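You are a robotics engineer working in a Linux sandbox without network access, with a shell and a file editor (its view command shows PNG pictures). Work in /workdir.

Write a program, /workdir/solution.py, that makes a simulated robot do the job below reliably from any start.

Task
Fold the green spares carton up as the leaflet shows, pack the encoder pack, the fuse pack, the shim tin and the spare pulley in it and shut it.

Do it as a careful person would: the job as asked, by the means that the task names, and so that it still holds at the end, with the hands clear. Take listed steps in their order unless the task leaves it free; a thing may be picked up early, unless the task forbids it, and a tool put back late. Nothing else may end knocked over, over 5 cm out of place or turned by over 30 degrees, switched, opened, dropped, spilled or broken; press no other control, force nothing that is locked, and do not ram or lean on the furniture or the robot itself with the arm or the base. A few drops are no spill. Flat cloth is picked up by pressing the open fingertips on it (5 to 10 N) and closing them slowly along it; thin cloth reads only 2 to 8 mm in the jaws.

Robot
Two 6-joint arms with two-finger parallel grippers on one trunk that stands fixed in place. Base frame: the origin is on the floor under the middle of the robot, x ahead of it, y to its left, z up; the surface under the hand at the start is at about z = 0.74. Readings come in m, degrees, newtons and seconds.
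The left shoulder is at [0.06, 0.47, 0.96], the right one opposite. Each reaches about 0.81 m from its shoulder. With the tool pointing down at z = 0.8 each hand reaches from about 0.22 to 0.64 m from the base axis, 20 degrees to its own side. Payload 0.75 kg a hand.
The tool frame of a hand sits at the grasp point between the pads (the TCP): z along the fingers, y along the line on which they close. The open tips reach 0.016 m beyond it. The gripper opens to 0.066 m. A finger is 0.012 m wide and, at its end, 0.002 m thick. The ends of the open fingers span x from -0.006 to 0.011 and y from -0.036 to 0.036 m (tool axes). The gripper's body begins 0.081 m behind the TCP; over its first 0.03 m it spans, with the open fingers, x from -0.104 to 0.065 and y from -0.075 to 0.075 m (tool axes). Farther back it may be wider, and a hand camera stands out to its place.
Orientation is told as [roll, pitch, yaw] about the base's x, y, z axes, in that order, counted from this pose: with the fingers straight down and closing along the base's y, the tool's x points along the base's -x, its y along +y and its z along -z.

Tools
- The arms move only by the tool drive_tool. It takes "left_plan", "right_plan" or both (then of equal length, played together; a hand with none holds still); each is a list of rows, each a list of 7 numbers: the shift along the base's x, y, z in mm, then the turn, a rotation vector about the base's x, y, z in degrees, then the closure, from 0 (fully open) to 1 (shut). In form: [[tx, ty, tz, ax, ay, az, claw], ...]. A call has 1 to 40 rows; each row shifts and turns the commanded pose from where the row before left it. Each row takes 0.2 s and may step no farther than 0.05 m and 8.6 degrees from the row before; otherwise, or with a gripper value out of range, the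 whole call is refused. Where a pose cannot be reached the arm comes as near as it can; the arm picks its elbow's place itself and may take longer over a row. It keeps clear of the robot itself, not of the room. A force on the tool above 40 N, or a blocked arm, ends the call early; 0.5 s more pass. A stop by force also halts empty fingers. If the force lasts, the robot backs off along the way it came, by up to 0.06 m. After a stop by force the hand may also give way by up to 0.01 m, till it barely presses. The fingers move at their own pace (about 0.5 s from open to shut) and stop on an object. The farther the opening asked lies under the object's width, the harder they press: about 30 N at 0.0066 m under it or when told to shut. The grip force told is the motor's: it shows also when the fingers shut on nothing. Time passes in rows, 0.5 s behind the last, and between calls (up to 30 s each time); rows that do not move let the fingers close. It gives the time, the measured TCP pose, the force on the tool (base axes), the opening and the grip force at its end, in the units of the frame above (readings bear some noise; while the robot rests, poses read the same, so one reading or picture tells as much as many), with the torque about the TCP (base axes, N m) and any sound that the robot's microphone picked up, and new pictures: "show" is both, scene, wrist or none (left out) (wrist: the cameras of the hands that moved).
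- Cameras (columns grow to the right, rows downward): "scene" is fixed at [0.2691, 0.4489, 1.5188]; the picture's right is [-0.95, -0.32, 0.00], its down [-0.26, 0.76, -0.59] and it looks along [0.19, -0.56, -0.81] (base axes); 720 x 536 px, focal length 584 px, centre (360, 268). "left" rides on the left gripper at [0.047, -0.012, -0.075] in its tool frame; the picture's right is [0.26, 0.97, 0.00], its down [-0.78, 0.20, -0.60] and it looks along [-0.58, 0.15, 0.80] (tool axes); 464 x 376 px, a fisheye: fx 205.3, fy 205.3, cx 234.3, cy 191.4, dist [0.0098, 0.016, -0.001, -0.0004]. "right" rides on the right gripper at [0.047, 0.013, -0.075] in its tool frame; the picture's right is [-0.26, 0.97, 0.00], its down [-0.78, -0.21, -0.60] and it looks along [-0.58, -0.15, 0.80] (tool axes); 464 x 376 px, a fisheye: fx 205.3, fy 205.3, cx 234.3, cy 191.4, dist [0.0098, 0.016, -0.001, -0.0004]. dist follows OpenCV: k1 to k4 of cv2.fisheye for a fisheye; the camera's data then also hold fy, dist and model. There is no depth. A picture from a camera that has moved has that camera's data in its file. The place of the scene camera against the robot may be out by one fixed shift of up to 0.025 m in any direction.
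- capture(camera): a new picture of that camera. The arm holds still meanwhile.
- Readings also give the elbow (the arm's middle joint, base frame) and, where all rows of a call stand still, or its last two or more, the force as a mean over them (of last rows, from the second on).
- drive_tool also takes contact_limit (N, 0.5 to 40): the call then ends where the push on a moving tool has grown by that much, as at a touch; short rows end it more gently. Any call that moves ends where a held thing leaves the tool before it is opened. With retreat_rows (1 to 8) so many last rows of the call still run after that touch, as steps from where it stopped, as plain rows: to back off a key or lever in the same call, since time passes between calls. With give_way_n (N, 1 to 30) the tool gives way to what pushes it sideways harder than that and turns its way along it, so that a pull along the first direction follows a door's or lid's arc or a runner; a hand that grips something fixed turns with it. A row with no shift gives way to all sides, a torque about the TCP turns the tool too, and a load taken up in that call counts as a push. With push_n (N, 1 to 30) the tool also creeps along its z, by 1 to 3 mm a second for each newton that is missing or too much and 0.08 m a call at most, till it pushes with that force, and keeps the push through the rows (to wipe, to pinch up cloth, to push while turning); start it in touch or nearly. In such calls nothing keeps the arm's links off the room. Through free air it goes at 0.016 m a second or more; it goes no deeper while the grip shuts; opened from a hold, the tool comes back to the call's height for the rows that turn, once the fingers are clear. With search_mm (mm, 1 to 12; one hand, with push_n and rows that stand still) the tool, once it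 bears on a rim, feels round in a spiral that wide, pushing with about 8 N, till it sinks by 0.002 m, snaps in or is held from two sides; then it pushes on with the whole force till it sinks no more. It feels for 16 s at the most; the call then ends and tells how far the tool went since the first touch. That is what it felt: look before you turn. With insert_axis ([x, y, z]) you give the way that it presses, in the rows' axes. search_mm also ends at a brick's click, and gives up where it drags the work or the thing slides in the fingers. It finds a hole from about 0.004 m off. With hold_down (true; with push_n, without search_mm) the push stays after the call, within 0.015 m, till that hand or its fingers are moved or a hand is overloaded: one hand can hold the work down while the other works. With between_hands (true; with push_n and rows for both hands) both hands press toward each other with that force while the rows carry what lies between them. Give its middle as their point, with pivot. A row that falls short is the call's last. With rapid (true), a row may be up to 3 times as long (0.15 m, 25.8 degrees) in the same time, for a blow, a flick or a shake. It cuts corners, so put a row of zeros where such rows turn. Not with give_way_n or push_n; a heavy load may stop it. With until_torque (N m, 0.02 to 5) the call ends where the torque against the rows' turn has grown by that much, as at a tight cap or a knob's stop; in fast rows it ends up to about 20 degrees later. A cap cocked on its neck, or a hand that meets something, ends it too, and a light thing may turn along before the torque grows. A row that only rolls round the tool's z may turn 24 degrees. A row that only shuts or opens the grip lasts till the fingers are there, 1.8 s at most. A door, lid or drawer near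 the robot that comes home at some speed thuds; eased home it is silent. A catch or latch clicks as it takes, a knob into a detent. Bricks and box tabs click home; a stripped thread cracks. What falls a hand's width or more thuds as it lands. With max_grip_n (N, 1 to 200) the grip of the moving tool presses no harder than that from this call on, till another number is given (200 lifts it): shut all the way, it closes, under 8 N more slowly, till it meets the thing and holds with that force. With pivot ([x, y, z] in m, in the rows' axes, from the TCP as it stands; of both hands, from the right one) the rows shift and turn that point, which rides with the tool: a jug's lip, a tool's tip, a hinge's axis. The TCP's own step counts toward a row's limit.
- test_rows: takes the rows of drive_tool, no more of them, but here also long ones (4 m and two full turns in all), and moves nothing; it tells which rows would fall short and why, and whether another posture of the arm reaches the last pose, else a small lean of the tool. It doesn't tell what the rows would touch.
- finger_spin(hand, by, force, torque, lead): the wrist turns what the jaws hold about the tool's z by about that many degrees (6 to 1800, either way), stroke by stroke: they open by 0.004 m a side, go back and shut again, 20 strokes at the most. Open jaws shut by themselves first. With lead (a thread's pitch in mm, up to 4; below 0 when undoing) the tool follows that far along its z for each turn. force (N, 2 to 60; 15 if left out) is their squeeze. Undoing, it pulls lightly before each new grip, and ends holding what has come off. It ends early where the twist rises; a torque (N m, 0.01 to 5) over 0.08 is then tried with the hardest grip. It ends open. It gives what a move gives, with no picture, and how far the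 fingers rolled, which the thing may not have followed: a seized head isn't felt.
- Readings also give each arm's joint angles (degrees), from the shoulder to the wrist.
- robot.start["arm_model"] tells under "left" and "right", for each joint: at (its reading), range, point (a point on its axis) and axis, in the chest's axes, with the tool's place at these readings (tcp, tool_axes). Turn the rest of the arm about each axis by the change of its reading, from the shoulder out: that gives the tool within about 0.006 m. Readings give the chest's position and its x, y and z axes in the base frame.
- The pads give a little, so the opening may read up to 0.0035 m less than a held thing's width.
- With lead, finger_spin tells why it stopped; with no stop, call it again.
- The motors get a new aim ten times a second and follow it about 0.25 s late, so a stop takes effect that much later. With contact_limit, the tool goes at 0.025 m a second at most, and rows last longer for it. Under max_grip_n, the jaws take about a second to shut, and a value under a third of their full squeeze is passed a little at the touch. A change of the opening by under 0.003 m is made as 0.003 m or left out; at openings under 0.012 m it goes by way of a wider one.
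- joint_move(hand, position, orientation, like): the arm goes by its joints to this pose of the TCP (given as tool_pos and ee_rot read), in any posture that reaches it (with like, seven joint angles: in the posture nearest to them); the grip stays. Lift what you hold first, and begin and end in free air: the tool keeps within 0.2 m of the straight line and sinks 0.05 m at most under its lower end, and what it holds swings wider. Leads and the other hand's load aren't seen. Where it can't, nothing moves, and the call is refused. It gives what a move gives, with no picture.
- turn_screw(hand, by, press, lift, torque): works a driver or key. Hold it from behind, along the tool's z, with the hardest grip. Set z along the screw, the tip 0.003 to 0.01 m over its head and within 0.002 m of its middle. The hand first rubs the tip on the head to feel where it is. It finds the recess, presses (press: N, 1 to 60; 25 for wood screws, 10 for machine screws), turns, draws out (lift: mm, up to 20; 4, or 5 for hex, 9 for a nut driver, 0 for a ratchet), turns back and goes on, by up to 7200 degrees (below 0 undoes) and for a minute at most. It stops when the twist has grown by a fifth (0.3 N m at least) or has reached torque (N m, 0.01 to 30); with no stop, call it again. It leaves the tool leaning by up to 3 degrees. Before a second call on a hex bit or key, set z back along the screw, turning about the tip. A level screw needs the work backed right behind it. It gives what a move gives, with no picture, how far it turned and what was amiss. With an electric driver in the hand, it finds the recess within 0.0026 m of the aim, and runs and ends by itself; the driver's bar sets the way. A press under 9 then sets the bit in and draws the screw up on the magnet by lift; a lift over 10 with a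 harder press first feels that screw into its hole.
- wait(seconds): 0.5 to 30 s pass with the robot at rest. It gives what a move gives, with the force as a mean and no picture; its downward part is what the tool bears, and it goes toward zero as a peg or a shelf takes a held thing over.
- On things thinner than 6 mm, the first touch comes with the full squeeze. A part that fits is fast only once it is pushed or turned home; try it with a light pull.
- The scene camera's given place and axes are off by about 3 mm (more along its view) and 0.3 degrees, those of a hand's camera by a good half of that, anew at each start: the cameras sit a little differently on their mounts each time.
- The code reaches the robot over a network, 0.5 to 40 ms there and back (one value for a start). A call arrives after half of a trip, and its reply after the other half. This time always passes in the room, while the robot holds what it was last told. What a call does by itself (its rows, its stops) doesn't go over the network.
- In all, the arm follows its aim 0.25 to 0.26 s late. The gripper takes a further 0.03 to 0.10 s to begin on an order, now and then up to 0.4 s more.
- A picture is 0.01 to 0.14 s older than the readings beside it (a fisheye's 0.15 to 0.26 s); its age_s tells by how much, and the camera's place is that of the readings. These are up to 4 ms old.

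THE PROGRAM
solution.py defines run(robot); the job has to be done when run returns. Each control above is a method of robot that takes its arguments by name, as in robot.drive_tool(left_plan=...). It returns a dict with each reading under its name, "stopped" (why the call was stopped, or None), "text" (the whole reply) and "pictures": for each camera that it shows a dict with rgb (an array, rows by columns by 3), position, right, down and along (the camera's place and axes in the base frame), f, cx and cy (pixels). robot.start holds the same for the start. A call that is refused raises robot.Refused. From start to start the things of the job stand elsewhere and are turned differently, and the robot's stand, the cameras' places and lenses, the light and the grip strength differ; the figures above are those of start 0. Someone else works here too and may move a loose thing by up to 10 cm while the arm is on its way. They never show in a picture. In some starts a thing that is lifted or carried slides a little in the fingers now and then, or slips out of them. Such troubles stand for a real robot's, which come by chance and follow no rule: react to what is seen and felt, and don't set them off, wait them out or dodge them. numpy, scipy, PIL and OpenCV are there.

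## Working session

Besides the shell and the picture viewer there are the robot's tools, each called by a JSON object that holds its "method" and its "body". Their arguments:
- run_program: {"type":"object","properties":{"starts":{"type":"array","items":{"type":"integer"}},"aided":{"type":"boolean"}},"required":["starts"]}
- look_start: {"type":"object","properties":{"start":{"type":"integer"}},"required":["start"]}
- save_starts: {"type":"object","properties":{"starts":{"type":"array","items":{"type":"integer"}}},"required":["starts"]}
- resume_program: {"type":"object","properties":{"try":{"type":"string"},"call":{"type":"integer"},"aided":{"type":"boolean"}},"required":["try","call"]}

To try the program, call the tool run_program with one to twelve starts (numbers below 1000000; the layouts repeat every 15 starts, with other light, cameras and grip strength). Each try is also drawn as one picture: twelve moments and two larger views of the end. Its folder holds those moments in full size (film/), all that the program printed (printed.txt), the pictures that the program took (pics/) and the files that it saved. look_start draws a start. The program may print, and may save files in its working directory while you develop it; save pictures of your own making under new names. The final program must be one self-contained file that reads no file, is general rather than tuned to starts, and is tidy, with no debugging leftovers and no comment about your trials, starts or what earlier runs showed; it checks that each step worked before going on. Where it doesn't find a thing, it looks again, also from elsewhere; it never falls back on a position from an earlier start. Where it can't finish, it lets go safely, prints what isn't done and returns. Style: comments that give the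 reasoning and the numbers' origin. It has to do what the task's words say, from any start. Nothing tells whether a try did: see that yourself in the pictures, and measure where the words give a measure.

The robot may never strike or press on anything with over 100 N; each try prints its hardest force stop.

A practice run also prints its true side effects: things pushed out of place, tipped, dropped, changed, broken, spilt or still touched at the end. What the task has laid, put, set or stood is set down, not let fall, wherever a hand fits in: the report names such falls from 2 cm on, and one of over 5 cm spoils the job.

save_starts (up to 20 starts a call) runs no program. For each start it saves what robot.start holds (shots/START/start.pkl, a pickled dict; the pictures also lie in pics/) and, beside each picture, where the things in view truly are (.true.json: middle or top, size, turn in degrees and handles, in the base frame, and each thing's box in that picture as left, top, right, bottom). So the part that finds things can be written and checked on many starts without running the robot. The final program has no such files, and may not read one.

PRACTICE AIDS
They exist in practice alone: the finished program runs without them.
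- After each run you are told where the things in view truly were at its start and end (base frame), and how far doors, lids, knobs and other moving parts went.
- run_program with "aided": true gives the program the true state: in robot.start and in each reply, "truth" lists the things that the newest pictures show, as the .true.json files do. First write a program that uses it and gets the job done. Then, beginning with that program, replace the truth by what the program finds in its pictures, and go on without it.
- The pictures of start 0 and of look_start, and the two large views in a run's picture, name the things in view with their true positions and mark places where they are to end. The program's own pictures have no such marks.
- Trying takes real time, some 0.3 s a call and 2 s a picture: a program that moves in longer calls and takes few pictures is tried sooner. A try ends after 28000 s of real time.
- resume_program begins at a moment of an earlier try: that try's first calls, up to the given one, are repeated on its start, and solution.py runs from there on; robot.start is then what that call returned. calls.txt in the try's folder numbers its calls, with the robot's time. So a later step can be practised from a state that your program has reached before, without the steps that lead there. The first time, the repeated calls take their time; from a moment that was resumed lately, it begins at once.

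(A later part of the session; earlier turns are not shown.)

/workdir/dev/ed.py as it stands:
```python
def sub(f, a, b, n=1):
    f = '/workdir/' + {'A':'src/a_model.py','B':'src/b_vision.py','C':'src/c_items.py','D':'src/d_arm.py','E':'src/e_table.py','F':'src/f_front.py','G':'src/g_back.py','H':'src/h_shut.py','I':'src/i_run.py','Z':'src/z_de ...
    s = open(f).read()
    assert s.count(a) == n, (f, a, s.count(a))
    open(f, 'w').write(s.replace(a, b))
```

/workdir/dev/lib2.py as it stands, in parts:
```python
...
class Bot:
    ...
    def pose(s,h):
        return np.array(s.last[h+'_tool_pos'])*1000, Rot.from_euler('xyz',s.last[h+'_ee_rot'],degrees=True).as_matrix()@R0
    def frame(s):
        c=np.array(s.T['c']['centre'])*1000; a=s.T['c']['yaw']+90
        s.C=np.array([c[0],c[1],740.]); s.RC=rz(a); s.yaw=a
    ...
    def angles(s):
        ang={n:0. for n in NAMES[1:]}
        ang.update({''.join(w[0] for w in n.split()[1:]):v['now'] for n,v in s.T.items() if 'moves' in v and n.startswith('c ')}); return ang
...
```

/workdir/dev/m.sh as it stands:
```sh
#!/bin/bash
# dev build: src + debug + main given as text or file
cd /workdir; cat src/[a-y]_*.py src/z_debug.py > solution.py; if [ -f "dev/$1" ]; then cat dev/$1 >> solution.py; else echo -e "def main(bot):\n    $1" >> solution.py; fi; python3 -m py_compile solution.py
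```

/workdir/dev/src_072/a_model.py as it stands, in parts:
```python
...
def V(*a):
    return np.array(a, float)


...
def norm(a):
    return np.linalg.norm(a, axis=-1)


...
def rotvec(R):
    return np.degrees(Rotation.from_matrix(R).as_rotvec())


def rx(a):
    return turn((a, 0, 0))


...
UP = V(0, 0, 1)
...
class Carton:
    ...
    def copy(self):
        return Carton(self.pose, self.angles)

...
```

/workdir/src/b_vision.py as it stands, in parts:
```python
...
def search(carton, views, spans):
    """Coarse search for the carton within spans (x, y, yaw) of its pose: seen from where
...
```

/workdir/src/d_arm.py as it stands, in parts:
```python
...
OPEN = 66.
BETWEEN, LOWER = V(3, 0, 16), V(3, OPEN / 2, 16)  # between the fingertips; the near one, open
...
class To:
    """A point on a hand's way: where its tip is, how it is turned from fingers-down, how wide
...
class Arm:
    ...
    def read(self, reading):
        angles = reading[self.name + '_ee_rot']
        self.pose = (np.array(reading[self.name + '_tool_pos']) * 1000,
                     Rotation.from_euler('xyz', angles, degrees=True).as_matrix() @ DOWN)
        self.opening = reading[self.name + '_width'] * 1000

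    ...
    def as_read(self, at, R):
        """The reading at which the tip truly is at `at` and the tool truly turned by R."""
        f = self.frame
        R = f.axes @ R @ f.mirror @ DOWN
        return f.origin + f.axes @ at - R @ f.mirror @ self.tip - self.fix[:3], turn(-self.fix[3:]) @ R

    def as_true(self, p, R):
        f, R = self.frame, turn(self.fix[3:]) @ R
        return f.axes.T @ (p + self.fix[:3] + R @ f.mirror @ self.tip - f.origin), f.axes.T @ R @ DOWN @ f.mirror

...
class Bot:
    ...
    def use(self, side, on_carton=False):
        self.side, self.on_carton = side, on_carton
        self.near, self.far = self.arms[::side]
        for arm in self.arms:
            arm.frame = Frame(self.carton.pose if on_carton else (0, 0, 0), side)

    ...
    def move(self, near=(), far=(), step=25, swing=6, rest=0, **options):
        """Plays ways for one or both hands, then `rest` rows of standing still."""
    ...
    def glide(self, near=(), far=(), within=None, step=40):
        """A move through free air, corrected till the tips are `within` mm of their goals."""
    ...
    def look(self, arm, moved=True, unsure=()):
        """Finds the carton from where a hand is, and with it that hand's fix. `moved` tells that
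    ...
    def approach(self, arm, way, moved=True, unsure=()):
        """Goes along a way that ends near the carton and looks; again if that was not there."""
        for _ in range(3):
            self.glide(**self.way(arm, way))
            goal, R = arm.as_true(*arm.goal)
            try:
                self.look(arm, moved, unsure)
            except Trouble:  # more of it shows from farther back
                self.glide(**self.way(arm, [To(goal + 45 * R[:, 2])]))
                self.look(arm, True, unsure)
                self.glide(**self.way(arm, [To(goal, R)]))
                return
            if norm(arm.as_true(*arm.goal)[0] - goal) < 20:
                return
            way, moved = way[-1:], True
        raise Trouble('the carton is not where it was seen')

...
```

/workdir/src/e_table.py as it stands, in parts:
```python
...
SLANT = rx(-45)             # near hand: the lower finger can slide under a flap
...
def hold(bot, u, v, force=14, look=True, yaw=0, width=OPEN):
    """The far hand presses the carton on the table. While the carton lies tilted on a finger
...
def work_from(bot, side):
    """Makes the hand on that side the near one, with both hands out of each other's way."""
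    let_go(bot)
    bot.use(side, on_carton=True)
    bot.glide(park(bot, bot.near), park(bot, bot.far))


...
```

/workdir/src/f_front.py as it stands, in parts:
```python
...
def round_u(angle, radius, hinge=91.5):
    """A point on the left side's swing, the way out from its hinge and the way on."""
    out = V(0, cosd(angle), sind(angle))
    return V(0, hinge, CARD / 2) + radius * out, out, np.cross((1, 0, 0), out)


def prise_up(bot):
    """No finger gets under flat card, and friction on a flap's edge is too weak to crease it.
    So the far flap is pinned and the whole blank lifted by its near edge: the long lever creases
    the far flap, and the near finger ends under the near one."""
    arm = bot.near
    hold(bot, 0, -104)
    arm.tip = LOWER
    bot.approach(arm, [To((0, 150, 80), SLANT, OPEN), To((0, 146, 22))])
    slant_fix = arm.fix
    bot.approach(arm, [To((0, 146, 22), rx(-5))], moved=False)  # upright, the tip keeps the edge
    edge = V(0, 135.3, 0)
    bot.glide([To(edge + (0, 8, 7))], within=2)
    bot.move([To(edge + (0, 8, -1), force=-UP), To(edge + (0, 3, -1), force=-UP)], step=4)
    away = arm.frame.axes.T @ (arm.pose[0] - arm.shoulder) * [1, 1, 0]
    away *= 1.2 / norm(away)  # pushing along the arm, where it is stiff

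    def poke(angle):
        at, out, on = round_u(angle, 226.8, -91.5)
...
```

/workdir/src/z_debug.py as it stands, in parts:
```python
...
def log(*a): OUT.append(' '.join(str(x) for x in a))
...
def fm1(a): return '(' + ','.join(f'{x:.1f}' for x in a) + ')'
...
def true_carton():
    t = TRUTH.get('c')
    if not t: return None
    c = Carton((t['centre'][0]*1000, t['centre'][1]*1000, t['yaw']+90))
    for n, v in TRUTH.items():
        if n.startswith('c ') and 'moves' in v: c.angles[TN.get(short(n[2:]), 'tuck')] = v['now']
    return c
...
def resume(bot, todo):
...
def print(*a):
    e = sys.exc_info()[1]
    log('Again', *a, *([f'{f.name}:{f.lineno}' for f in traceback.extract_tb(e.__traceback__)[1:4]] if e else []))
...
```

```bash
cd /workdir; for d in runs/06[0-9]_start* runs/07*_start*; do [ -f $d/out.txt ] || continue; python3 - $d <<'E'
import sys,re
L=[l for l in open(sys.argv[1]+'/out.txt') if 'prise_up' in l and not l.startswith('Again')]
for i,l in enumerate(L):
    if 'f(0,0,-1)' in l and i+2<len(L):
        g=lambda s:re.search(r'[RL](\([^)]*\))',s).group(1)+' '+re.search(r'F(\([^)]*\))',s).group(1)
        fx=[re.search(r'fix\(([^)]*)\)',x).group(1).split(',') for x in L[:i] if '>>' in x][-2:]
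        e=float(re.search(r'e\([^,]*,([^,]*),',L[i+2]).group(1))
        print(sys.argv[1][5:], g(l), g(L[i+1]), g(L[i+2]), 'play %.0f'%(float(fx[1][1])-float(fx[0][1])), 'roll',fx[1][3], 'FAIL' if e<-10 else '')
E
done
```

```text
062_start0 (2,141,2) (-7,9,8) (1,134,1) (-5,13,7) (-2,104,111) (1,2,-4) play 9 roll 2.9 
062_start1 (1,142,3) (-9,13,12) (1,133,2) (-7,17,6) (-0,106,106) (1,6,-2) play -7 roll -0.6 
062_start12 (2,140,2) (-10,10,8) (1,133,2) (-9,18,8) (-18,89,110) (-10,9,-0) play -7 roll -1.3 FAIL
062_start12 (1,141,-2) (-8,9,2) (-2,133,-2) (-9,18,5) (-18,89,107) (-9,11,1) play -5 roll 0.9 FAIL
062_start12 (-0,140,-3) (-7,10,3) (-2,133,-2) (-6,15,2) (-19,88,107) (-8,11,-1) play -5 roll 0.8 FAIL
062_start12 (-0,141,-3) (-8,9,1) (-3,134,-3) (-6,16,4) (-20,88,107) (-10,12,-1) play -5 roll 0.8 FAIL
062_start13 (2,140,4) (-9,13,14) (2,133,3) (-7,19,9) (0,107,107) (0,7,-2) play -10 roll -1.8 
062_start4 (2,143,2) (-4,8,9) (-2,133,2) (-6,15,5) (-1,106,109) (-5,14,1) play -3 roll -0.4 
062_start6 (1,142,2) (-11,11,12) (-0,134,2) (-7,17,6) (2,106,110) (1,7,-2) play 5 roll -1.6 
064_start0 (-0,143,1) (-7,9,8) (-1,134,1) (-8,18,7) (-0,108,106) (2,6,-3) play 9 roll 2.9 
064_start1 (2,143,3) (-10,14,14) (0,133,2) (-8,18,7) (-1,107,106) (-1,9,-2) play -8 roll -0.4 
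064_start12 (1,143,2) (-8,9,7) (-1,133,3) (-10,18,7) (-2,104,109) (-7,15,2) play -6 roll -1.4 
064_start13 (2,141,4) (-9,12,12) (2,133,4) (-8,18,11) (0,108,107) (-0,8,-2) play -8 roll -1.5 
064_start4 (1,143,1) (-9,12,11) (-1,134,2) (-7,18,7) (-1,107,108) (-8,18,2) play -3 roll -0.5 
064_start6 (1,140,2) (-9,9,8) (0,134,2) (-10,19,9) (1,108,109) (-6,15,2) play 5 roll -1.6 
071_start1 (2,142,3) (-11,15,14) (1,134,2) (-3,12,7) (0,107,106) (-1,10,-0) play -7 roll -0.8 
071_start2 (-1,145,2) (-10,12,10) (-3,134,2) (-8,16,7) (-1,108,108) (-0,10,-1) play 6 roll 0.8 
071_start3 (-1,144,2) (-10,15,14) (-0,134,2) (-5,16,7) (1,106,107) (2,6,-3) play 7 roll 0.8 
071_start5 (1,142,2) (-9,13,11) (0,133,2) (-3,13,6) (-16,92,108) (-2,3,-4) play -8 roll -2.2 FAIL
071_start7 (2,143,3) (-11,13,11) (1,134,2) (-7,17,8) (2,107,107) (-7,16,2) play 1 roll 1.0 
071_start8 (1,143,1) (-9,12,9) (-0,133,1) (-8,16,5) (-0,104,109) (3,5,-4) play 5 roll 1.6 
073_start1 (2,142,3) (-11,14,11) (0,133,2) (-6,17,6) (-1,105,109) (-0,6,-3) play -7 roll -0.8 
073_start10 (1,144,1) (-10,11,11) (-1,133,2) (-8,17,7) (-2,107,106) (-0,9,-2) play -2 roll -1.0 
073_start11 (2,141,6) (-11,17,17) (3,133,5) (-5,17,9) (2,105,110) (-3,13,-0) play -13 roll -2.9 
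073_start14 (1,142,2) (-7,10,10) (-2,133,1) (-5,14,7) (-1,106,108) (-0,8,-2) play 4 roll 1.9 
073_start9 (-0,144,2) (-11,14,12) (-0,134,2) (-8,17,8) (-0,108,107) (-0,9,-2) play -3 roll -0.5 
074_start11 (2,141,6) (-11,15,15) (-5,122,6) (-4,8,6) (-14,92,108) (-3,4,-4) play -14 roll -2.8 FAIL
074_start11 (2,140,7) (-11,16,18) (3,133,7) (-5,18,12) (1,107,107) (-0,9,-2) play -16 roll -2.6 
074_start15 (-1,143,1) (-9,10,8) (-1,134,1) (-6,15,3) (-0,106,108) (1,7,-3) play 9 roll 3.0 
074_start17 (1,142,1) (-11,11,7) (-0,133,2) (-10,19,6) (1,107,108) (2,7,-3) play 5 roll 0.8 
075_start11 (1,141,6) (-12,14,16) (-3,123,6) (-3,10,8) (-15,91,106) (-1,1,-4) play -13 roll -2.7 FAIL
075_start11 (3,139,6) (-12,16,18) (4,133,6) (-8,19,14) (-15,90,107) (-1,1,-4) play -13 roll -2.8 FAIL
075_start11 (2,141,6) (-12,17,17) (2,132,5) (-6,16,12) (-15,91,108) (-2,2,-4) play -13 roll -2.8 FAIL
075_start11 (1,141,6) (-12,15,17) (3,134,6) (-8,19,12) (-17,87,107) (-3,3,-3) play -12 roll -2.8 FAIL
075_start18 (0,144,2) (-11,15,13) (-1,134,2) (-4,15,7) (-1,107,108) (0,7,-2) play 6 roll 0.9 
075_start19 (0,142,1) (-9,14,9) (-0,133,1) (-7,18,8) (-1,106,108) (-6,14,1) play -3 roll -0.5 
075_start20 (3,139,2) (-7,12,9) (2,133,2) (-4,15,6) (-14,92,112) (-2,3,-3) play -8 roll -2.2 FAIL
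075_start20 (-0,139,-2) (-6,9,2) (-15,114,2) (-5,7,1) (-14,90,111) (-7,10,-0) play -7 roll 0.2 FAIL
075_start20 (1,141,-1) (-7,9,2) (-14,116,4) (-5,8,2) (-15,92,110) (-8,10,-0) play -7 roll 0.0 FAIL
075_start21 (1,143,2) (-10,12,11) (-1,133,2) (-7,16,6) (-1,107,107) (-4,12,1) play 4 roll -1.6 
075_start7 (1,143,2) (-10,13,12) (0,134,2) (-4,14,8) (1,107,106) (-5,14,0) play 0 roll 1.1 
```

```bash
cd /workdir; grep -h "MARK out" runs/075_start11/out.txt runs/075_start20/out.txt; cat > dev/x1.py <<'E'
def peek(bot, tag):
    arm = bot.near; keep = bot.carton.copy(), arm.fix.copy(), list(arm.fixes)
    with suppress(Trouble): bot.look(arm, False)
    log('   peek', tag, 'tip', fm1(arm.at), 'lean', fm1(rotvec(arm.as_true(*arm.pose)[1])), 'ls', true_carton().angles['left side'], true_carton().angles['right side'])
    bot.carton, arm.fix, arm.fixes = keep; bot.use(bot.side, True)
def main(bot):
    resume(bot, [('out', None)])
    work_from(bot, -1); arm = bot.near
    hold(bot, 0, -104); arm.tip = LOWER
    bot.approach(arm, [To((0, 150, 80), SLANT, OPEN), To((0, 146, 22))])
    for lean in (5, 14):
        bot.approach(arm, [To((0, 146, 22), rx(-lean))], moved=False)
        edge = V(0, 135.3, 0)
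        bot.glide([To(edge + (0, 8, 7))], within=2); peek(bot, 'over')
        bot.move([To(edge + (0, 8, -1), force=-UP)], step=4); peek(bot, 'down')
        bot.move([To(edge + (0, 3, -1), force=-UP)], step=4); peek(bot, 'in')
        away = arm.frame.axes.T @ (arm.pose[0] - arm.shoulder) * [1, 1, 0]; away *= 1.2 / norm(away)
        def poke(angle):
            at, out, on = round_u(angle, 226.8, -91.5)
            return To(at, force=away - 8 * out + on)
        bot.move([To(edge, force=away + (0, -8, -3))], step=4, rest=1); peek(bot, 'push')
        for a in (0, 0.5, 1, 2): bot.move([poke(a)], step=8); peek(bot, a)
        bot.move([To(poke(2).at), To((0, 150, 14))], step=8)
E
dev/m.sh x1.py; grep -n "def resume" -A10 src/z_debug.py | head -3
```

```text
MARK out call 39 t 54.8
MARK out call 89 t 132.9
131:def resume(bot, todo):
132-    t = bot.robot.start['t']
133-    if t > 1:
```

{"method": "resume_program", "body": {"try": "075_start11", "call": 39, "aided": true}}

```text
start 11: the program ran to its end; ended at 92 s after 48 calls; force stops 0; side effects: kit box left side is still touched; picture: runs/076_start11/film.png
truly, at the start (base frame, m): green spares carton middle [0.357, 0.089, 0.741], turned -98.0 degrees; encoder pack middle [0.456, 0.271, 0.749], turned -116.0 degrees; green spares carton inside top [0.359, 0.088, 0.743], turned -98.0 degrees; fuse pack middle [0.31, -0.125, 0.749], turned 5.0 degrees; shim tin middle [0.336, -0.244, 0.749], turned 46.0 degrees; spare pulley middle [0.311, 0.277, 0.748], turned 69.0 degrees; green spares carton right side middle [0.341, -0.023, 0.741], turned to 0.0 degrees (shut 90.0, open 0.0); green spares carton right back ear middle [0.422, -0.035, 0.741], turned to 0.0 degrees (shut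 90.0, open 0.0); green spares carton right front ear middle [0.256, -0.011, 0.741], turned to -0.0 degrees (shut 90.0, open 0.0); green spares carton left side middle [0.373, 0.201, 0.741], turned to 0.0 degrees (shut 90.0, open 0.0); green spares carton right lid wing middle [0.504, -0.037, 0.741], turned to 0.0 degrees (shut 90.0, open 0.0); green spares carton left back ear middle [0.455, 0.188, 0.741], turned to 0.0 degrees (shut 90.0, open 0.0); green spares carton left front ear middle [0.289, 0.213, 0.741], turned to -0.0 degrees (shut 90.0, open 0.0); yellow tray middle [0.405, 0.37, 0.752], turned -180.0 degrees; green spares carton back wall middle [0.439, 0.077, 0.741], turned to -0.0 degrees (shut 90.0, open 0.0); green spares carton front wall middle [0.275, 0.101, 0.741], turned to -0.0 degrees (shut 90.0, open 0.0)
truly, at the end (base frame, m): green spares carton middle [0.398, 0.007, 0.742], turned -89.0 degrees; encoder pack middle [0.456, 0.271, 0.749], turned -116.0 degrees; green spares carton inside top [0.4, 0.007, 0.743], turned -89.0 degrees; fuse pack middle [0.403, -0.26, 0.749], turned 1.0 degrees; shim tin middle [0.336, -0.244, 0.749], turned 46.0 degrees; spare pulley middle [0.311, 0.277, 0.748], turned 69.0 degrees; green spares carton left side middle [0.396, 0.12, 0.741], turned to -0.0 degrees (shut 90.0, open 0.0); green spares carton right side middle [0.401, -0.107, 0.742], turned to 1.0 degrees (shut 90.0, open 0.0); green spares carton left back ear middle [0.478, 0.121, 0.742], turned to 0.1 degrees (shut 90.0, open 0.0); green spares carton right back ear middle [0.483, -0.105, 0.742], turned to 0.0 degrees (shut 90.0, open 0.0); green spares carton left front ear middle [0.311, 0.118, 0.742], turned to 0.1 degrees (shut 90.0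, open 0.0); green spares carton right front ear middle [0.316, -0.108, 0.742], turned to 0.0 degrees (shut 90.0, open 0.0); green spares carton back wall middle [0.482, 0.008, 0.742], turned to 0.0 degrees (shut 90.0, open 0.0); green spares carton front wall middle [0.315, 0.005, 0.742], turned to 0.2 degrees (shut 90.0, open 0.0); green spares carton wall top middle [0.29, 0.004, 0.742], turned to -0.0 degrees (shut 90.0, open 0.0); green spares carton left lid wing middle [0.56, 0.113, 0.742], turned to 0.4 degrees (shut 90.0, open 0.0)
truly, parts that move: green spares carton right side turns from 90 (shut) to 0 (open) degrees: 0 at the start, 0 to 1.9 on the way, 1 at the end; green spares carton right back ear turns from 90 (shut) to 0 (open) degrees: 0 at the start, 0 to 0 on the way, 0 at the end; green spares carton right front ear turns from 90 (shut) to 0 (open) degrees: -0 at the start, -0 to -0 on the way, 0 at the end; green spares carton left side turns from 90 (shut) to 0 (open) degrees: 0 at the start, 0 to 2.1 on the way, -0 at the end; green spares carton right lid wing turns from 90 (shut) to 0 (open) degrees: 0 at the start, 0 to 0 on the way, 0 at the end; green spares carton left back ear turns from 90 (shut) to 0 (open) degrees: 0 at the start, 0 to 0.1 on the way, 0.1 at the end; green spares carton left front ear turns from 90 (shut) to 0 (open) degrees: -0 at the start, -0 to 0.1 on the way, 0.1 at the end; green spares carton back wall turns from 90 (shut) to 0 (open) degrees: -0 at the start, -0 to 0.6 on the way, 0 at the end
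```

```bash
cd /workdir; d=$(ls -d runs/07[6-9]* | tail -1); echo $d; sed -n '/FROM/,$p' $d/out.txt | cut -c1-170 | tail -n +8
```

```text
runs/076_start11
[66] press_down:1296 L(3,-105,5) e(0.1,0.0,-0.1) f(0,0,-14) F(0,-1,15) w66/0 
[68] main:2315 R(3,144,23) e(2.9,-2.5,0.8) f(0,0,0) F(-3,3,3) w66/0 
   >> #1 main:2315 r m0.85 fix(-2.7,-2.0,1.6,1.7,2.5,1.8) true (395,3,0) est (1.3,-6.1,-0.5)  
[70] main:2317 R(-1,145,24) e(-0.8,-0.9,2.1) f(0,0,0) F(-6,7,2) w66/0 
   >> #2 main:2317 r m0.90 fix(0.1,-15.0,0.5,-2.9,2.1,-1.0) true (395,3,0) est (1.2,-5.4,-0.3)  
[72] main:2319 R(0,146,8) e(0.1,2.4,0.9) f(0,0,0) F(-6,6,3) w66/0 
[73] main:2319 R(2,143,8) e(1.8,-0.4,0.5) f(0,0,0) F(-7,8,2) w66/0 
   >> #3 peek:2308 r m0.90 fix(-0.4,-14.2,0.7,-3.0,2.0,-0.9) true (395,3,0) est (1.1,-4.9,-0.1)  
   peek over tip (1.0,142.7,7.8) lean (-0.5,-0.8,3.0) ls -0.0 0.0
[74] main:2320 R(2,143,5) e(1.9,-0.5,6.0) f(0,0,-1) F(-2,4,14) w64/0 
   >> #4 peek:2308 r m0.90 fix(-0.6,-14.4,0.8,-3.0,2.1,-1.0) true (395,3,0) est (1.1,-4.9,-0.1)  
   peek down tip (0.8,142.7,5.4) lean (-0.4,-0.8,2.9) ls -0.0 0.0
[75] main:2321 R(3,141,6) e(3.1,3.1,6.6) f(0,0,-1) F(-13,16,18) w64/0 
   >> #5 peek:2308 r m0.89 fix(-1.1,-14.6,1.1,-3.0,2.0,-1.2) true (396,4,1) est (0.2,-5.9,-1.0)  
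   peek in tip (1.4,141.5,6.3) lean (0.2,-0.5,2.6) ls -0.0 0.0
[76] main:2326 R(3,133,5) e(3.2,-2.0,5.3) f(1,-9,-3) F(-7,19,10) w66/0 
   >> #6 peek:2308 r m0.90 fix(-1.3,-15.5,0.2,-3.1,2.0,-1.3) true (396,4,1) est (0.2,-5.8,-1.0)  
   peek push tip (1.3,134.4,5.1) lean (-0.6,-0.8,3.2) ls -0.0 0.0
[77] main:2327 R(5,131,7) e(5.2,-3.9,5.6) f(1,-9,1) F(-1,10,0) w66/0 
   >> #7 peek:2308 r m0.90 fix(-2.1,-16.4,-1.5,-3.3,2.0,-1.2) true (397,5,1) est (-0.8,-6.7,-1.0)  
   peek 0 tip (2.4,133.6,5.4) lean (-0.4,-1.0,3.2) ls -0.0 1.8
[78] main:2327 R(6,131,7) e(5.6,-4.3,3.8) f(1,-9,1) F(4,6,-4) w66/0 
   >> #8 peek:2308 r m0.90 fix(-2.5,-16.8,-1.3,-3.1,1.8,-1.3) true (397,6,1) est (-0.7,-7.7,-1.0)  
   peek 0.5 tip (2.2,133.5,5.6) lean (-0.8,-1.3,3.5) ls -0.0 1.7
[79] main:2327 R(6,131,7) e(5.6,-4.3,2.0) f(1,-9,1) F(3,7,-6) w66/1 
   >> #9 peek:2308 r m0.90 fix(-2.6,-16.8,-1.5,-3.0,1.8,-1.3) true (397,6,1) est (-0.7,-7.7,-1.0)  
   peek 1 tip (2.2,133.5,5.5) lean (-0.8,-1.4,3.5) ls 0.0 1.8
[80] main:2327 R(6,131,10) e(5.6,-4.0,0.6) f(1,-9,1) F(3,4,-7) w66/0 
   >> #10 peek:2308 r m0.88 fix(-3.2,-16.5,-2.5,-2.5,2.2,-1.5) true (397,6,1) est (-0.7,-7.7,-0.9) tilt 1 
   peek 2 tip (1.3,133.2,6.8) lean (-1.5,-0.9,3.8) ls 0.6 1.9
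[81] main:2328 R(1,149,11) e(0.5,-0.7,-2.8) f(0,0,0) F(8,-9,-5) w66/0 
[82] main:2317 R(1,146,20) e(0.7,0.0,-2.4) f(0,0,0) F(7,-7,-4) w66/0 
   >> #11 main:2317 r m0.91 fix(-5.3,-14.4,-2.5,-2.6,2.7,-0.3) true (397,6,1) est (-0.6,-7.9,-1.0)  
[84] main:2319 R(1,142,8) e(0.8,-1.0,0.9) f(0,0,0) F(-6,5,3) w66/0 
   >> #12 peek:2308 r m0.91 fix(-4.9,-13.8,-2.6,-2.5,2.7,-0.1) true (397,6,1) est (-0.4,-7.5,-0.9)  
   peek over tip (0.8,142.1,7.9) lean (-14.5,0.3,-0.7) ls -0.0 1.3
[85] main:2320 R(3,141,2) e(2.9,-2.2,3.1) f(0,0,-1) F(0,-0,6) w66/0 
   >> #13 peek:2308 r m0.92 fix(-4.1,-13.7,-2.9,-2.4,2.7,-0.0) true (397,6,1) est (-0.5,-7.5,-0.9)  
   peek down tip (3.9,140.7,1.6) lean (-15.1,0.0,-0.4) ls -0.0 1.3
[86] main:2321 R(3,141,2) e(2.9,2.2,3.1) f(0,0,-1) F(-8,8,8) w66/0 
   >> #14 peek:2308 r m0.91 fix(-3.8,-14.0,-3.0,-2.3,2.6,0.0) true (397,6,1) est (-0.5,-7.5,-0.9)  
   peek in tip (4.2,140.5,1.5) lean (-14.5,0.6,0.2) ls -0.0 1.3
[87] main:2326 R(0,134,2) e(0.3,-1.3,2.4) f(1,-9,-3) F(-7,16,6) w66/0 
   >> #15 peek:2308 r m0.92 fix(-3.3,-14.6,-3.2,-2.4,2.6,-0.3) true (397,6,1) est (-0.5,-7.4,-0.9)  
   peek push tip (1.9,134.6,1.7) lean (-14.6,0.6,0.1) ls -0.0 1.0
[88] main:2327 R(0,134,3) e(0.4,-1.1,1.7) f(1,-9,1) F(-2,11,-6) w66/0 
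   >> #16 peek:2308 r m0.92 fix(-3.8,-14.4,-3.9,-2.4,2.6,-0.1) true (397,6,1) est (-0.5,-7.4,-0.9)  
   peek 0 tip (1.6,134.7,1.8) lean (-14.5,0.8,-0.2) ls 0.1 1.0
[88] main:2327 R(0,134,4) e(0.5,-1.4,0.1) f(1,-9,1) F(3,7,-6) w66/0 
   >> #17 peek:2308 r m0.91 fix(-3.8,-14.6,-4.2,-2.2,2.7,-0.1) true (397,6,1) est (-0.5,-7.4,-0.9)  
   peek 0.5 tip (1.7,134.4,1.8) lean (-14.8,0.9,-0.0) ls 0.2 1.0
[89] main:2327 R(2,133,7) e(2.0,-1.8,1.4) f(1,-9,1) F(6,5,-8) w66/0 
   >> #18 peek:2308 r m0.87 fix(-4.8,-15.2,-7.6,-1.8,3.0,-0.3) true (398,6,1) est (-1.4,-7.4,-0.9) tilt 1 
   peek 1 tip (1.8,134.4,1.5) lean (-15.3,0.8,0.2) ls 1.1 1.0
[90] main:2327 R(2,133,11) e(2.3,-2.1,1.7) f(1,-9,1) F(5,7,-7) w66/0 
   >> #19 peek:2308 r m0.86 fix(-7.4,-15.4,-10.1,-1.1,3.0,-0.4) true (398,7,1) est (-1.2,-8.4,-0.8) tilt 2 
   peek 2 tip (-0.9,134.0,2.9) lean (-16.1,0.7,0.5) ls 2.1 1.0
[92] main:2328 R(0,152,14) e(0.0,1.7,-0.0) f(0,0,0) F(8,-8,-5) w66/0 
END t=92 calls=87 pics=20 real=53 cpu=2 from 22:31:28
```

```bash
cd /workdir; cat > /tmp/e.py <<'E'
exec(open('/workdir/dev/ed.py').read())
sub('D', """            if norm(arm.as_true(*arm.goal)[0] - goal) < 20:
                return
""", """            here = arm.as_true(*arm.goal)[0]
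            arm.goal = arm.as_read(here, R)  # the next move puts the attitude right, too
            if norm(here - goal) < 20:
                return
""")
sub('F', "rx(-5))], moved=False)  # upright, the tip keeps the edge", "rx(-10))], moved=False)  # nearly upright, the tip keeps the edge")
E
python3 /tmp/e.py; dev/m.sh "SNAP.add('roll_inner_wall'); job(bot, last='locked', tries=1)"; for s in 18 21; do grep -E "roll_inner_wall:1614|pinch:918 R.*,[0-9]\) " runs/075_start$s/out.txt | cut -c1-85; done; grep -hE "pinch:9[0-9]+ R\(-[456].,[456]" runs/07[1345]*/out.txt | cut -c1-90
```

```text
[419] roll_inner_wall:1614 R(-50,57,28) e(6.1,1.3,0.7) f(2,0,-2) F(-1,2,4) w47/0 L(58
[420] roll_inner_wall:1614 R(-46,57,27) e(2.6,1.4,2.5) f(2,0,-3) F(-6,8,4) w38/2 L(58
[420] roll_inner_wall:1614 R(-45,57,20) e(-0.3,1.5,1.0) f(2,0,-5) F(-7,6,7) w38/1 L(5
[422] roll_inner_wall:1614 R(-45,58,13) e(-0.2,2.3,-1.5) f(2,0,-6) F(-5,5,6) w40/5 L(
[422] roll_inner_wall:1614 R(-44,58,11) e(-0.1,1.9,1.7) f(2,0,-2) F(-6,7,7) w40/5 L(5
[424] roll_inner_wall:1614 R(-45,56,9) e(-0.0,0.7,2.7) f(2,0,-3) F(-4,5,7) w37/4 L(58
[425] pinch:918 R(-56,55,9) e(2.8,-1.2,3.7) f(0,0,-2) F(6,-6,-2) w8/26 
[537] pinch:918 R(-57,0,21) e(1.3,0.1,2.6) f(0,0,0) F(-5,-9,4) w8/26 
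[678] pinch:918 R(-58,-0,18) e(-0.2,-0.5,0.3) f(0,0,0) F(-4,-6,3) w8/26 
[742] pinch:918 R(-59,-0,19) e(-0.5,-0.2,0.7) f(0,0,0) F(2,-3,5) w8/26 
[780] pinch:918 R(-58,0,17) e(0.3,0.4,-1.0) f(0,0,0) F(0,-2,4) w8/26 
[904] pinch:918 R(-58,1,31) e(-0.2,0.7,3.4) f(0,0,0) F(-4,-8,7) w9/26 
[922] pinch:918 R(-57,56,27) e(0.8,1.2,-0.8) f(0,0,0) F(-6,3,4) w9/26 
[391] roll_inner_wall:1614 R(-50,57,30) e(5.7,1.8,2.5) f(2,0,-3) F(-2,3,6) w47/0 L(64
[393] roll_inner_wall:1614 R(-46,57,26) e(2.0,1.7,1.9) f(2,0,-5) F(-9,11,7) w39/1 L(6
[394] roll_inner_wall:1614 R(-47,56,20) e(-1.8,0.1,0.6) f(2,0,-6) F(-9,10,10) w37/3 L
[395] roll_inner_wall:1614 R(-47,56,15) e(-2.3,-0.2,0.6) f(2,0,-6) F(-7,7,8) w36/3 L(
[396] roll_inner_wall:1614 R(-46,56,11) e(-2.1,-0.2,2.1) f(2,0,-5) F(-3,4,10) w37/4 L
[396] roll_inner_wall:1614 R(-46,55,6) e(-1.0,-0.6,-0.1) f(2,0,-5) F(-3,-0,8) w37/4 L
[398] pinch:918 R(-58,55,5) e(2.1,-0.9,0.3) f(0,0,-2) F(4,-7,-3) w8/28 
[556] pinch:918 R(-58,1,20) e(-0.4,1.3,1.7) f(0,0,0) F(-7,-11,4) w8/33 
[713] pinch:918 R(-56,-1,21) e(2.2,-0.6,2.8) f(0,0,0) F(-4,-9,7) w8/33 
[780] pinch:918 R(-57,-0,18) e(0.7,-0.3,0.4) f(0,0,0) F(1,-2,7) w8/33 
[819] pinch:918 R(-57,0,17) e(1.2,0.5,-1.0) f(0,0,0) F(-3,2,5) w8/33 
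[943] pinch:918 R(-60,-0,29) e(-2.1,-0.1,0.9) f(0,0,0) F(-3,-7,3) w8/33 
[962] pinch:918 R(-58,55,27) e(0.1,-0.2,-1.2) f(0,0,0) F(-4,2,4) w9/33 
[429] pinch:909 R(-58,57,4) e(0.8,0.9,-0.5) f(0,0,-2) F(3,-4,-5) w8/26 
[957] pinch:909 R(-58,55,27) e(0.4,0.2,-1.1) f(0,0,0) F(-5,3,2) w8/32 
[387] pinch:909 R(-57,56,4) e(1.8,0.5,-0.8) f(0,0,3) F(5,-6,-9) w8/26 
[883] pinch:909 R(-57,56,27) e(0.7,0.6,-0.6) f(0,0,0) F(-5,2,4) w8/33 
[372] pinch:909 R(-50,55,8) e(4.0,-1.3,3.4) f(0,0,0) F(4,-7,-2) w15/16 
[431] pinch:909 R(-59,58,3) e(-0.7,1.5,-1.6) f(0,0,2) F(4,-5,-3) w9/17 
[924] pinch:909 R(-57,55,27) e(0.5,-0.5,-1.0) f(0,0,0) F(-6,3,3) w8/33 
[421] pinch:909 R(-51,56,3) e(4.8,0.1,-1.9) f(0,0,3) F(8,-12,-6) w19/18 
[924] pinch:909 R(-56,54,27) e(2.3,-1.5,-0.5) f(0,0,0) F(-3,1,2) w9/21 
[468] pinch:918 R(-44,57,8) e(12.5,0.5,3.4) f(0,0,1) F(9,-10,-4) w36/17 
[593] pinch:918 R(-60,54,9) e(-0.0,-1.6,4.3) f(0,0,-2) F(4,-9,-1) w9/18 
[1302] pinch:918 R(-58,55,28) e(0.1,0.0,-0.3) f(0,0,0) F(-6,2,5) w9/21 !!NEAR {'r-platform
[424] pinch:918 R(-59,55,5) e(1.0,-0.6,0.1) f(0,0,-3) F(6,-11,-5) w8/25 
[1145] pinch:918 R(-56,53,29) e(1.7,-2.2,1.2) f(0,0,0) F(-5,3,5) w8/33 
[377] pinch:918 R(-56,58,2) e(0.4,2.0,-2.8) f(0,0,0) F(3,-5,-4) w8/28 
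[1066] pinch:918 R(-56,54,29) e(2.1,-1.3,0.5) f(0,0,0) F(-7,2,3) w8/33 
[425] pinch:918 R(-56,55,9) e(2.8,-1.2,3.7) f(0,0,-2) F(6,-6,-2) w8/26 
[922] pinch:918 R(-57,56,27) e(0.8,1.2,-0.8) f(0,0,0) F(-6,3,4) w9/26 
[439] pinch:918 R(-57,56,4) e(1.8,-0.4,-0.6) f(0,0,-0) F(7,-11,0) w8/32 
[956] pinch:918 R(-57,55,28) e(0.9,-0.2,0.1) f(0,0,0) F(-7,2,5) w8/32 
[398] pinch:918 R(-58,55,5) e(2.1,-0.9,0.3) f(0,0,-2) F(4,-7,-3) w8/28 
[962] pinch:918 R(-58,55,27) e(0.1,-0.2,-1.2) f(0,0,0) F(-4,2,4) w9/33 
[403] pinch:918 R(-59,51,22) e(1.4,-5.2,17.3) f(0,0,4) F(2,-3,10) w9/25 
```

{"method": "resume_program", "body": {"try": "075_start7", "call": 204, "aided": true}}

```text
start 7: the program ran to its end; ended at 424 s after 63 calls; force stops 0; side effects: none; picture: runs/077_start7/film.png
truly, at the start (base frame, m): green spares carton middle [0.378, 0.119, 0.741], turned -90.0 degrees; encoder pack middle [0.292, 0.309, 0.749], turned -34.0 degrees; green spares carton inside top [0.38, 0.119, 0.743], turned -90.0 degrees; fuse pack middle [0.341, -0.165, 0.749], turned 42.0 degrees; shim tin middle [0.561, -0.067, 0.749], turned 93.0 degrees; spare pulley middle [0.551, 0.32, 0.748], turned 26.0 degrees; green spares carton right side middle [0.379, 0.006, 0.741], turned to 0.0 degrees (shut 90.0, open 0.0); green spares carton right front ear middle [0.293, 0.005, 0.741], turned to -0.0 degrees (shut 90.0, open 0.0); green spares carton right back ear middle [0.461, 0.006, 0.741], turned to 0.0 degrees (shut 90.0, open 0.0); green spares carton front wall middle [0.295, 0.118, 0.741], turned to -0.0 degrees (shut 90.0, open 0.0); green spares carton left side middle [0.377, 0.232, 0.741], turned to 0.0 degrees (shut 90.0, open 0.0); yellow tray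 middle [0.405, 0.42, 0.752], turned -180.0 degrees; scrap tray middle [0.505, -0.22, 0.754], turned -90.0 degrees; green spares carton wall top middle [0.27, 0.118, 0.741], turned to -0.0 degrees (shut 90.0, open 0.0); green spares carton left back ear middle [0.46, 0.232, 0.741], turned to 0.0 degrees (shut 90.0, open 0.0); green spares carton inner wall middle [0.245, 0.118, 0.741], turned to 0.0 degrees (shut 90.0, open 0.0)
truly, at the end (base frame, m): green spares carton middle [0.397, 0.046, 0.742], turned -95.0 degrees; encoder pack middle [0.292, 0.309, 0.749], turned -34.0 degrees; green spares carton inside top [0.399, 0.046, 0.743], turned -95.0 degrees; fuse pack middle [0.34, -0.236, 0.749], turned 0.0 degrees; shim tin middle [0.606, -0.248, 0.749], turned 93.0 degrees; spare pulley middle [0.551, 0.32, 0.748], turned 26.0 degrees; green spares carton wall top middle [0.339, 0.051, 0.785], turned to 90.3 degrees (shut 90.0, open 0.0); green spares carton inner wall middle [0.343, 0.051, 0.763], turned to 88.8 degrees (shut 90.0, open 0.0); green spares carton front wall middle [0.336, 0.051, 0.763], turned to 89.3 degrees (shut 90.0, open 0.0); green spares carton right side middle [0.389, -0.045, 0.763], turned to 91.8 degrees (shut 90.0, open 0.0); green spares carton left side middle [0.405, 0.136, 0.763], turned to 91.8 degrees (shut 90.0, open 0.0); green spares carton right back ear middle [0.463, -0.068, 0.763], turned to -44.0 degrees (shut 90.0, open 0.0); green spares carton left back ear middle [0.483, 0.146, 0.763], turned to -42.8 degrees (shut 90.0, open 0.0); green spares carton back wall middle [0.48, 0.038, 0.742], turned to -0.0 degrees (shut 90.0, open 0.0); green spares carton lid middle [0.558, 0.031, 0.742], turned to 0.0 degrees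 (shut 90.0, open 0.0); green spares carton right lid wing middle [0.552, -0.071, 0.742], turned to 0.0 degrees (shut 90.0, open 0.0)
truly, parts that move: green spares carton right side turns from 90 (shut) to 0 (open) degrees: 0 at the start, 0 to 160.5 on the way, 91.8 at the end; green spares carton right front ear turns from 90 (shut) to 0 (open) degrees: -0 at the start, -78.4 to 144.2 on the way, 89.6 at the end; green spares carton right back ear turns from 90 (shut) to 0 (open) degrees: 0 at the start, -78.4 to 0.1 on the way, -44 at the end; green spares carton front wall turns from 90 (shut) to 0 (open) degrees: -0 at the start, -0 to 90.7 on the way, 89.3 at the end; green spares carton left side turns from 90 (shut) to 0 (open) degrees: 0 at the start, 0 to 159.7 on the way, 91.8 at the end; green spares carton wall top turns from 90 (shut) to 0 (open) degrees: -0 at the start, -0 to 98.2 on the way, 90.3 at the end; green spares carton left back ear turns from 90 (shut) to 0 (open) degrees: 0 at the start, -75.8 to 0.1 on the way, -42.8 at the end; green spares carton inner wall turns from 90 (shut) to 0 (open) degrees: 0 at the start, 0 to 109 on the way, 88.8 at the end
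```

```bash
cd /workdir; d=$(ls -d runs/07[6-9]* | tail -1); echo $d; sed -n '/roll_inner_wall/,$p' $d/out.txt | sed -E 's/ L\(.*//; s/lbe=-?[0-9]+ rbe=-?[0-9]+//; s/true \([^)]*\) est None//' | cut -c1-150
```

```text
runs/077_start7
[387] roll_inner_wall:1609 R(-150,56,81) e(0.1,0.0,0.3) f(0,0,0) F(-3,9,2) w24/0 
   >> #3 roll_inner_wall:1609 r m0.83 fix(-0.3,-0.2,1.3,0.8,0.7,0.5) true (396,49,-5) est (2.5,-0.7,-0.1)  ls=92 rs=92 lfe=88~84 rfe=88  fw=50
[388] roll_inner_wall:1610 R(-151,55,53) e(-0.9,-1.0,1.9) f(0,0,0) F(0,-3,3) w24/0 
[389] roll_inner_wall:1610 R(-149,55,52) e(0.8,-1.0,0.5) f(0,0,0) F(1,-1,3) w24/0 
[391] roll_inner_wall:1612 R(-96,57,80) e(4.4,0.6,1.0) f(2,0,0) F(-6,10,0) w24/0 
[392] roll_inner_wall:1614 R(-95,57,82) e(6.8,0.9,1.3) f(3,0,0) F(-2,0,-1) w56/0
   >> #4 (-1,1,-0)   ls=92 rs=92 lfe=90 rfe=90  fw=89 wt=4 iw=3
[393] roll_inner_wall:1614 R(-83,58,82) e(6.7,2.2,0.1) f(4,1,-1) F(-8,11,2) w56/0
   >> #5 (-2,1,0)   ls=92 rs=92 lfe=90 rfe=90  fw=91 wt=10 iw=9
[394] roll_inner_wall:1614 R(-72,58,77) e(1.8,1.9,-0.7) f(3,1,-3) F(-9,11,3) w56/0
   >> #6 (-2,-0,0)   ls=92 rs=92 lfe=90 rfe=90  fw=91 wt=23 iw=13
[395] roll_inner_wall:1614 R(-63,58,69) e(0.3,2.2,-1.6) f(2,-0,-5) F(-6,11,5) w56/0
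   >> #7 (-2,-1,0)   ls=92 rs=92 lfe=90 rfe=90  fw=91 wt=43 iw=13
[395] roll_inner_wall:1614 R(-57,58,56) e(-0.9,2.0,-3.2) f(0,-1,-5) F(-6,13,6) w56/0
   >> #8 (-1,-2,1)   ls=92 rs=92 lfe=90 rfe=90  fw=91 wt=65 iw=13
[396] roll_inner_wall:1614 R(-55,56,45) e(-2.0,0.6,-2.2) f(-0,-2,-6) F(-7,12,7) w56/0
   >> #9 (-1,-2,2)   ls=92 rs=92 lfe=90 rfe=90  fw=90 wt=70 iw=29
[397] roll_inner_wall:1614 R(-56,54,35) e(-2.7,-1.5,-2.7) f(-1,-2,-6) F(2,-1,7) w56/0
   >> #10 (-2,-0,4)   ls=92 rs=92 lfe=90 rfe=90  fw=90 wt=72 iw=45
[398] roll_inner_wall:1614 R(-59,55,31) e(-3.0,-1.2,-0.8) f(-3,-0,-5) F(4,-6,5) w56/0
   >> #11 (-1,0,4)   ls=92 rs=92 lfe=90 rfe=90  fw=89 wt=82 iw=43
[399] roll_inner_wall:1616 R(-46,59,27) e(9.6,3.4,0.4) f(2,0,-2) F(-0,1,5) w46/0
   >> #12 (0,0,4)   ls=92 rs=92 lfe=90 rfe=90  fw=87 wt=85 iw=38
[400] roll_inner_wall:1616 R(-45,58,24) e(3.0,2.2,-0.3) f(2,0,-2) F(-9,14,6) w38/2
   >> #13 (0,0,4)   ls=92 rs=92 lfe=90 rfe=90  fw=91 wt=89 iw=38
[401] roll_inner_wall:1616 R(-44,54,20) e(0.1,-1.1,1.1) f(2,0,-2) F(-9,14,6) w38/3
   >> #14 (0,0,3)   ls=92 rs=92 lfe=90 rfe=90  fw=91 wt=95 iw=36
[402] roll_inner_wall:1616 R(-45,53,17) e(-1.0,-1.5,2.6) f(2,0,-3) F(-1,-2,7) w38/2
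   >> #15 (0,0,2)   ls=92 rs=92 lfe=90 rfe=90  fw=91 wt=98 iw=38
[403] roll_inner_wall:1616 R(-45,53,12) e(-0.9,-1.8,2.8) f(2,0,-2) F(-1,-2,6) w38/4
   >> #16 (0,0,-0)   ls=92 rs=92 lfe=90 rfe=90  fw=90 wt=98 iw=41
[404] roll_inner_wall:1616 R(-45,54,7) e(-0.6,-1.4,1.0) f(2,0,-3) F(-1,-3,6) w37/4
   >> #17 (0,0,-1)   ls=92 rs=92 lfe=90 rfe=90  fw=90 wt=98 iw=43
[406] pinch:918 R(-59,55,5) e(0.4,-0.9,-0.4) f(0,0,-1) F(5,-11,-4) w9/17 
[407] let_go:1327
[409] let_go:1328
[412] press_tabs_home:1626
   >> #18 press_tabs_home:1626 l m0.91 fix(-1.6,-1.0,-0.9,0.1,-2.3,-1.0) true (397,47,-5) est (-0.2,1.5,0.3)   wt=71~75 iw=109~105
[414] press_tabs_home:1627
[417] press_tabs_home:1628
[418] press_tabs_home:1629 R(-58,57,5) e(-0.1,0.9,0.2) f(0,0,0) F(5,-8,-3) w20/0 
[421] press_tabs_home:1631
[422] press_tabs_home:1632 R(-58,57,74) e(-0.5,0.4,-1.4) f(0,0,0) F(-0,1,-4) w20/0
   >> #19 lock_front:1656 r m0.87 fix(0.3,-0.2,-0.3,1.6,0.7,0.4) true (397,46,-5) est (1.9,1.2,0.1)  
MARK locked call 267 t 423.9
END t=424 calls=267 pics=20 real=92 cpu=2 from 22:39:47
```

```bash
cd /workdir; cat dev/mont.py | head -20; python3 dev/mont.py 075_start7 40,41,42 3 620; cp /tmp/m.png /tmp/m1.png; python3 dev/mont.py 077_start7 11,13,14,15,16,17 3 560
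```

```text
import sys,pickle,cv2,numpy as np,glob
# usage: mont.py run[_startN] idx,idx,...|all|cam [cols] [width] [gamma]
def pics(pat):
    return pickle.load(open(sorted(glob.glob(f'/workdir/runs/{pat}' if '_' in pat else f'/workdir/runs/{pat}*'))[-1]+'/log.pkl','rb'))
if __name__=='__main__':
  cols=int(sys.argv[3]) if len(sys.argv)>3 else 3
  W=int(sys.argv[4]) if len(sys.argv)>4 else 464
  g=float(sys.argv[5]) if len(sys.argv)>5 else 0.7
  ims=[]
  for pat in sys.argv[1].split(','):
    L=pics(pat); a=sys.argv[2]
    idx=[i for i,e in enumerate(L) if a=='all' or e['cam']==a] if a[0].isalpha() else [int(x) for x in a.split(',')]
    for i in idx:
        e=L[i]; im=e['pic']['rgb']; im=(255*(im/255.)**g).astype('u1')
        if e['cam']=='scene' and e.get('truth'):
            c=[t for t in e['truth'] if t['name']=='green spares carton']
            if c:
                p=e['pic']; d=np.array(c[0]['centre'])+[0.03,0,0.03]-p['position']; z=d@p['along']
                x=d@p['right']/z*p['f']+p['cx']; y=d@p['down']/z*p['f']+p['cy']; h=0.2/z*p['f']
                im=cv2.warpAffine(im,np.array([[W/2/h,0,W/2-x*W/2/h],[0,W/2/h,W*.405-y*W/2/h]]),(W,int(W*.81)),flags=cv2.INTER_CUBIC)
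```

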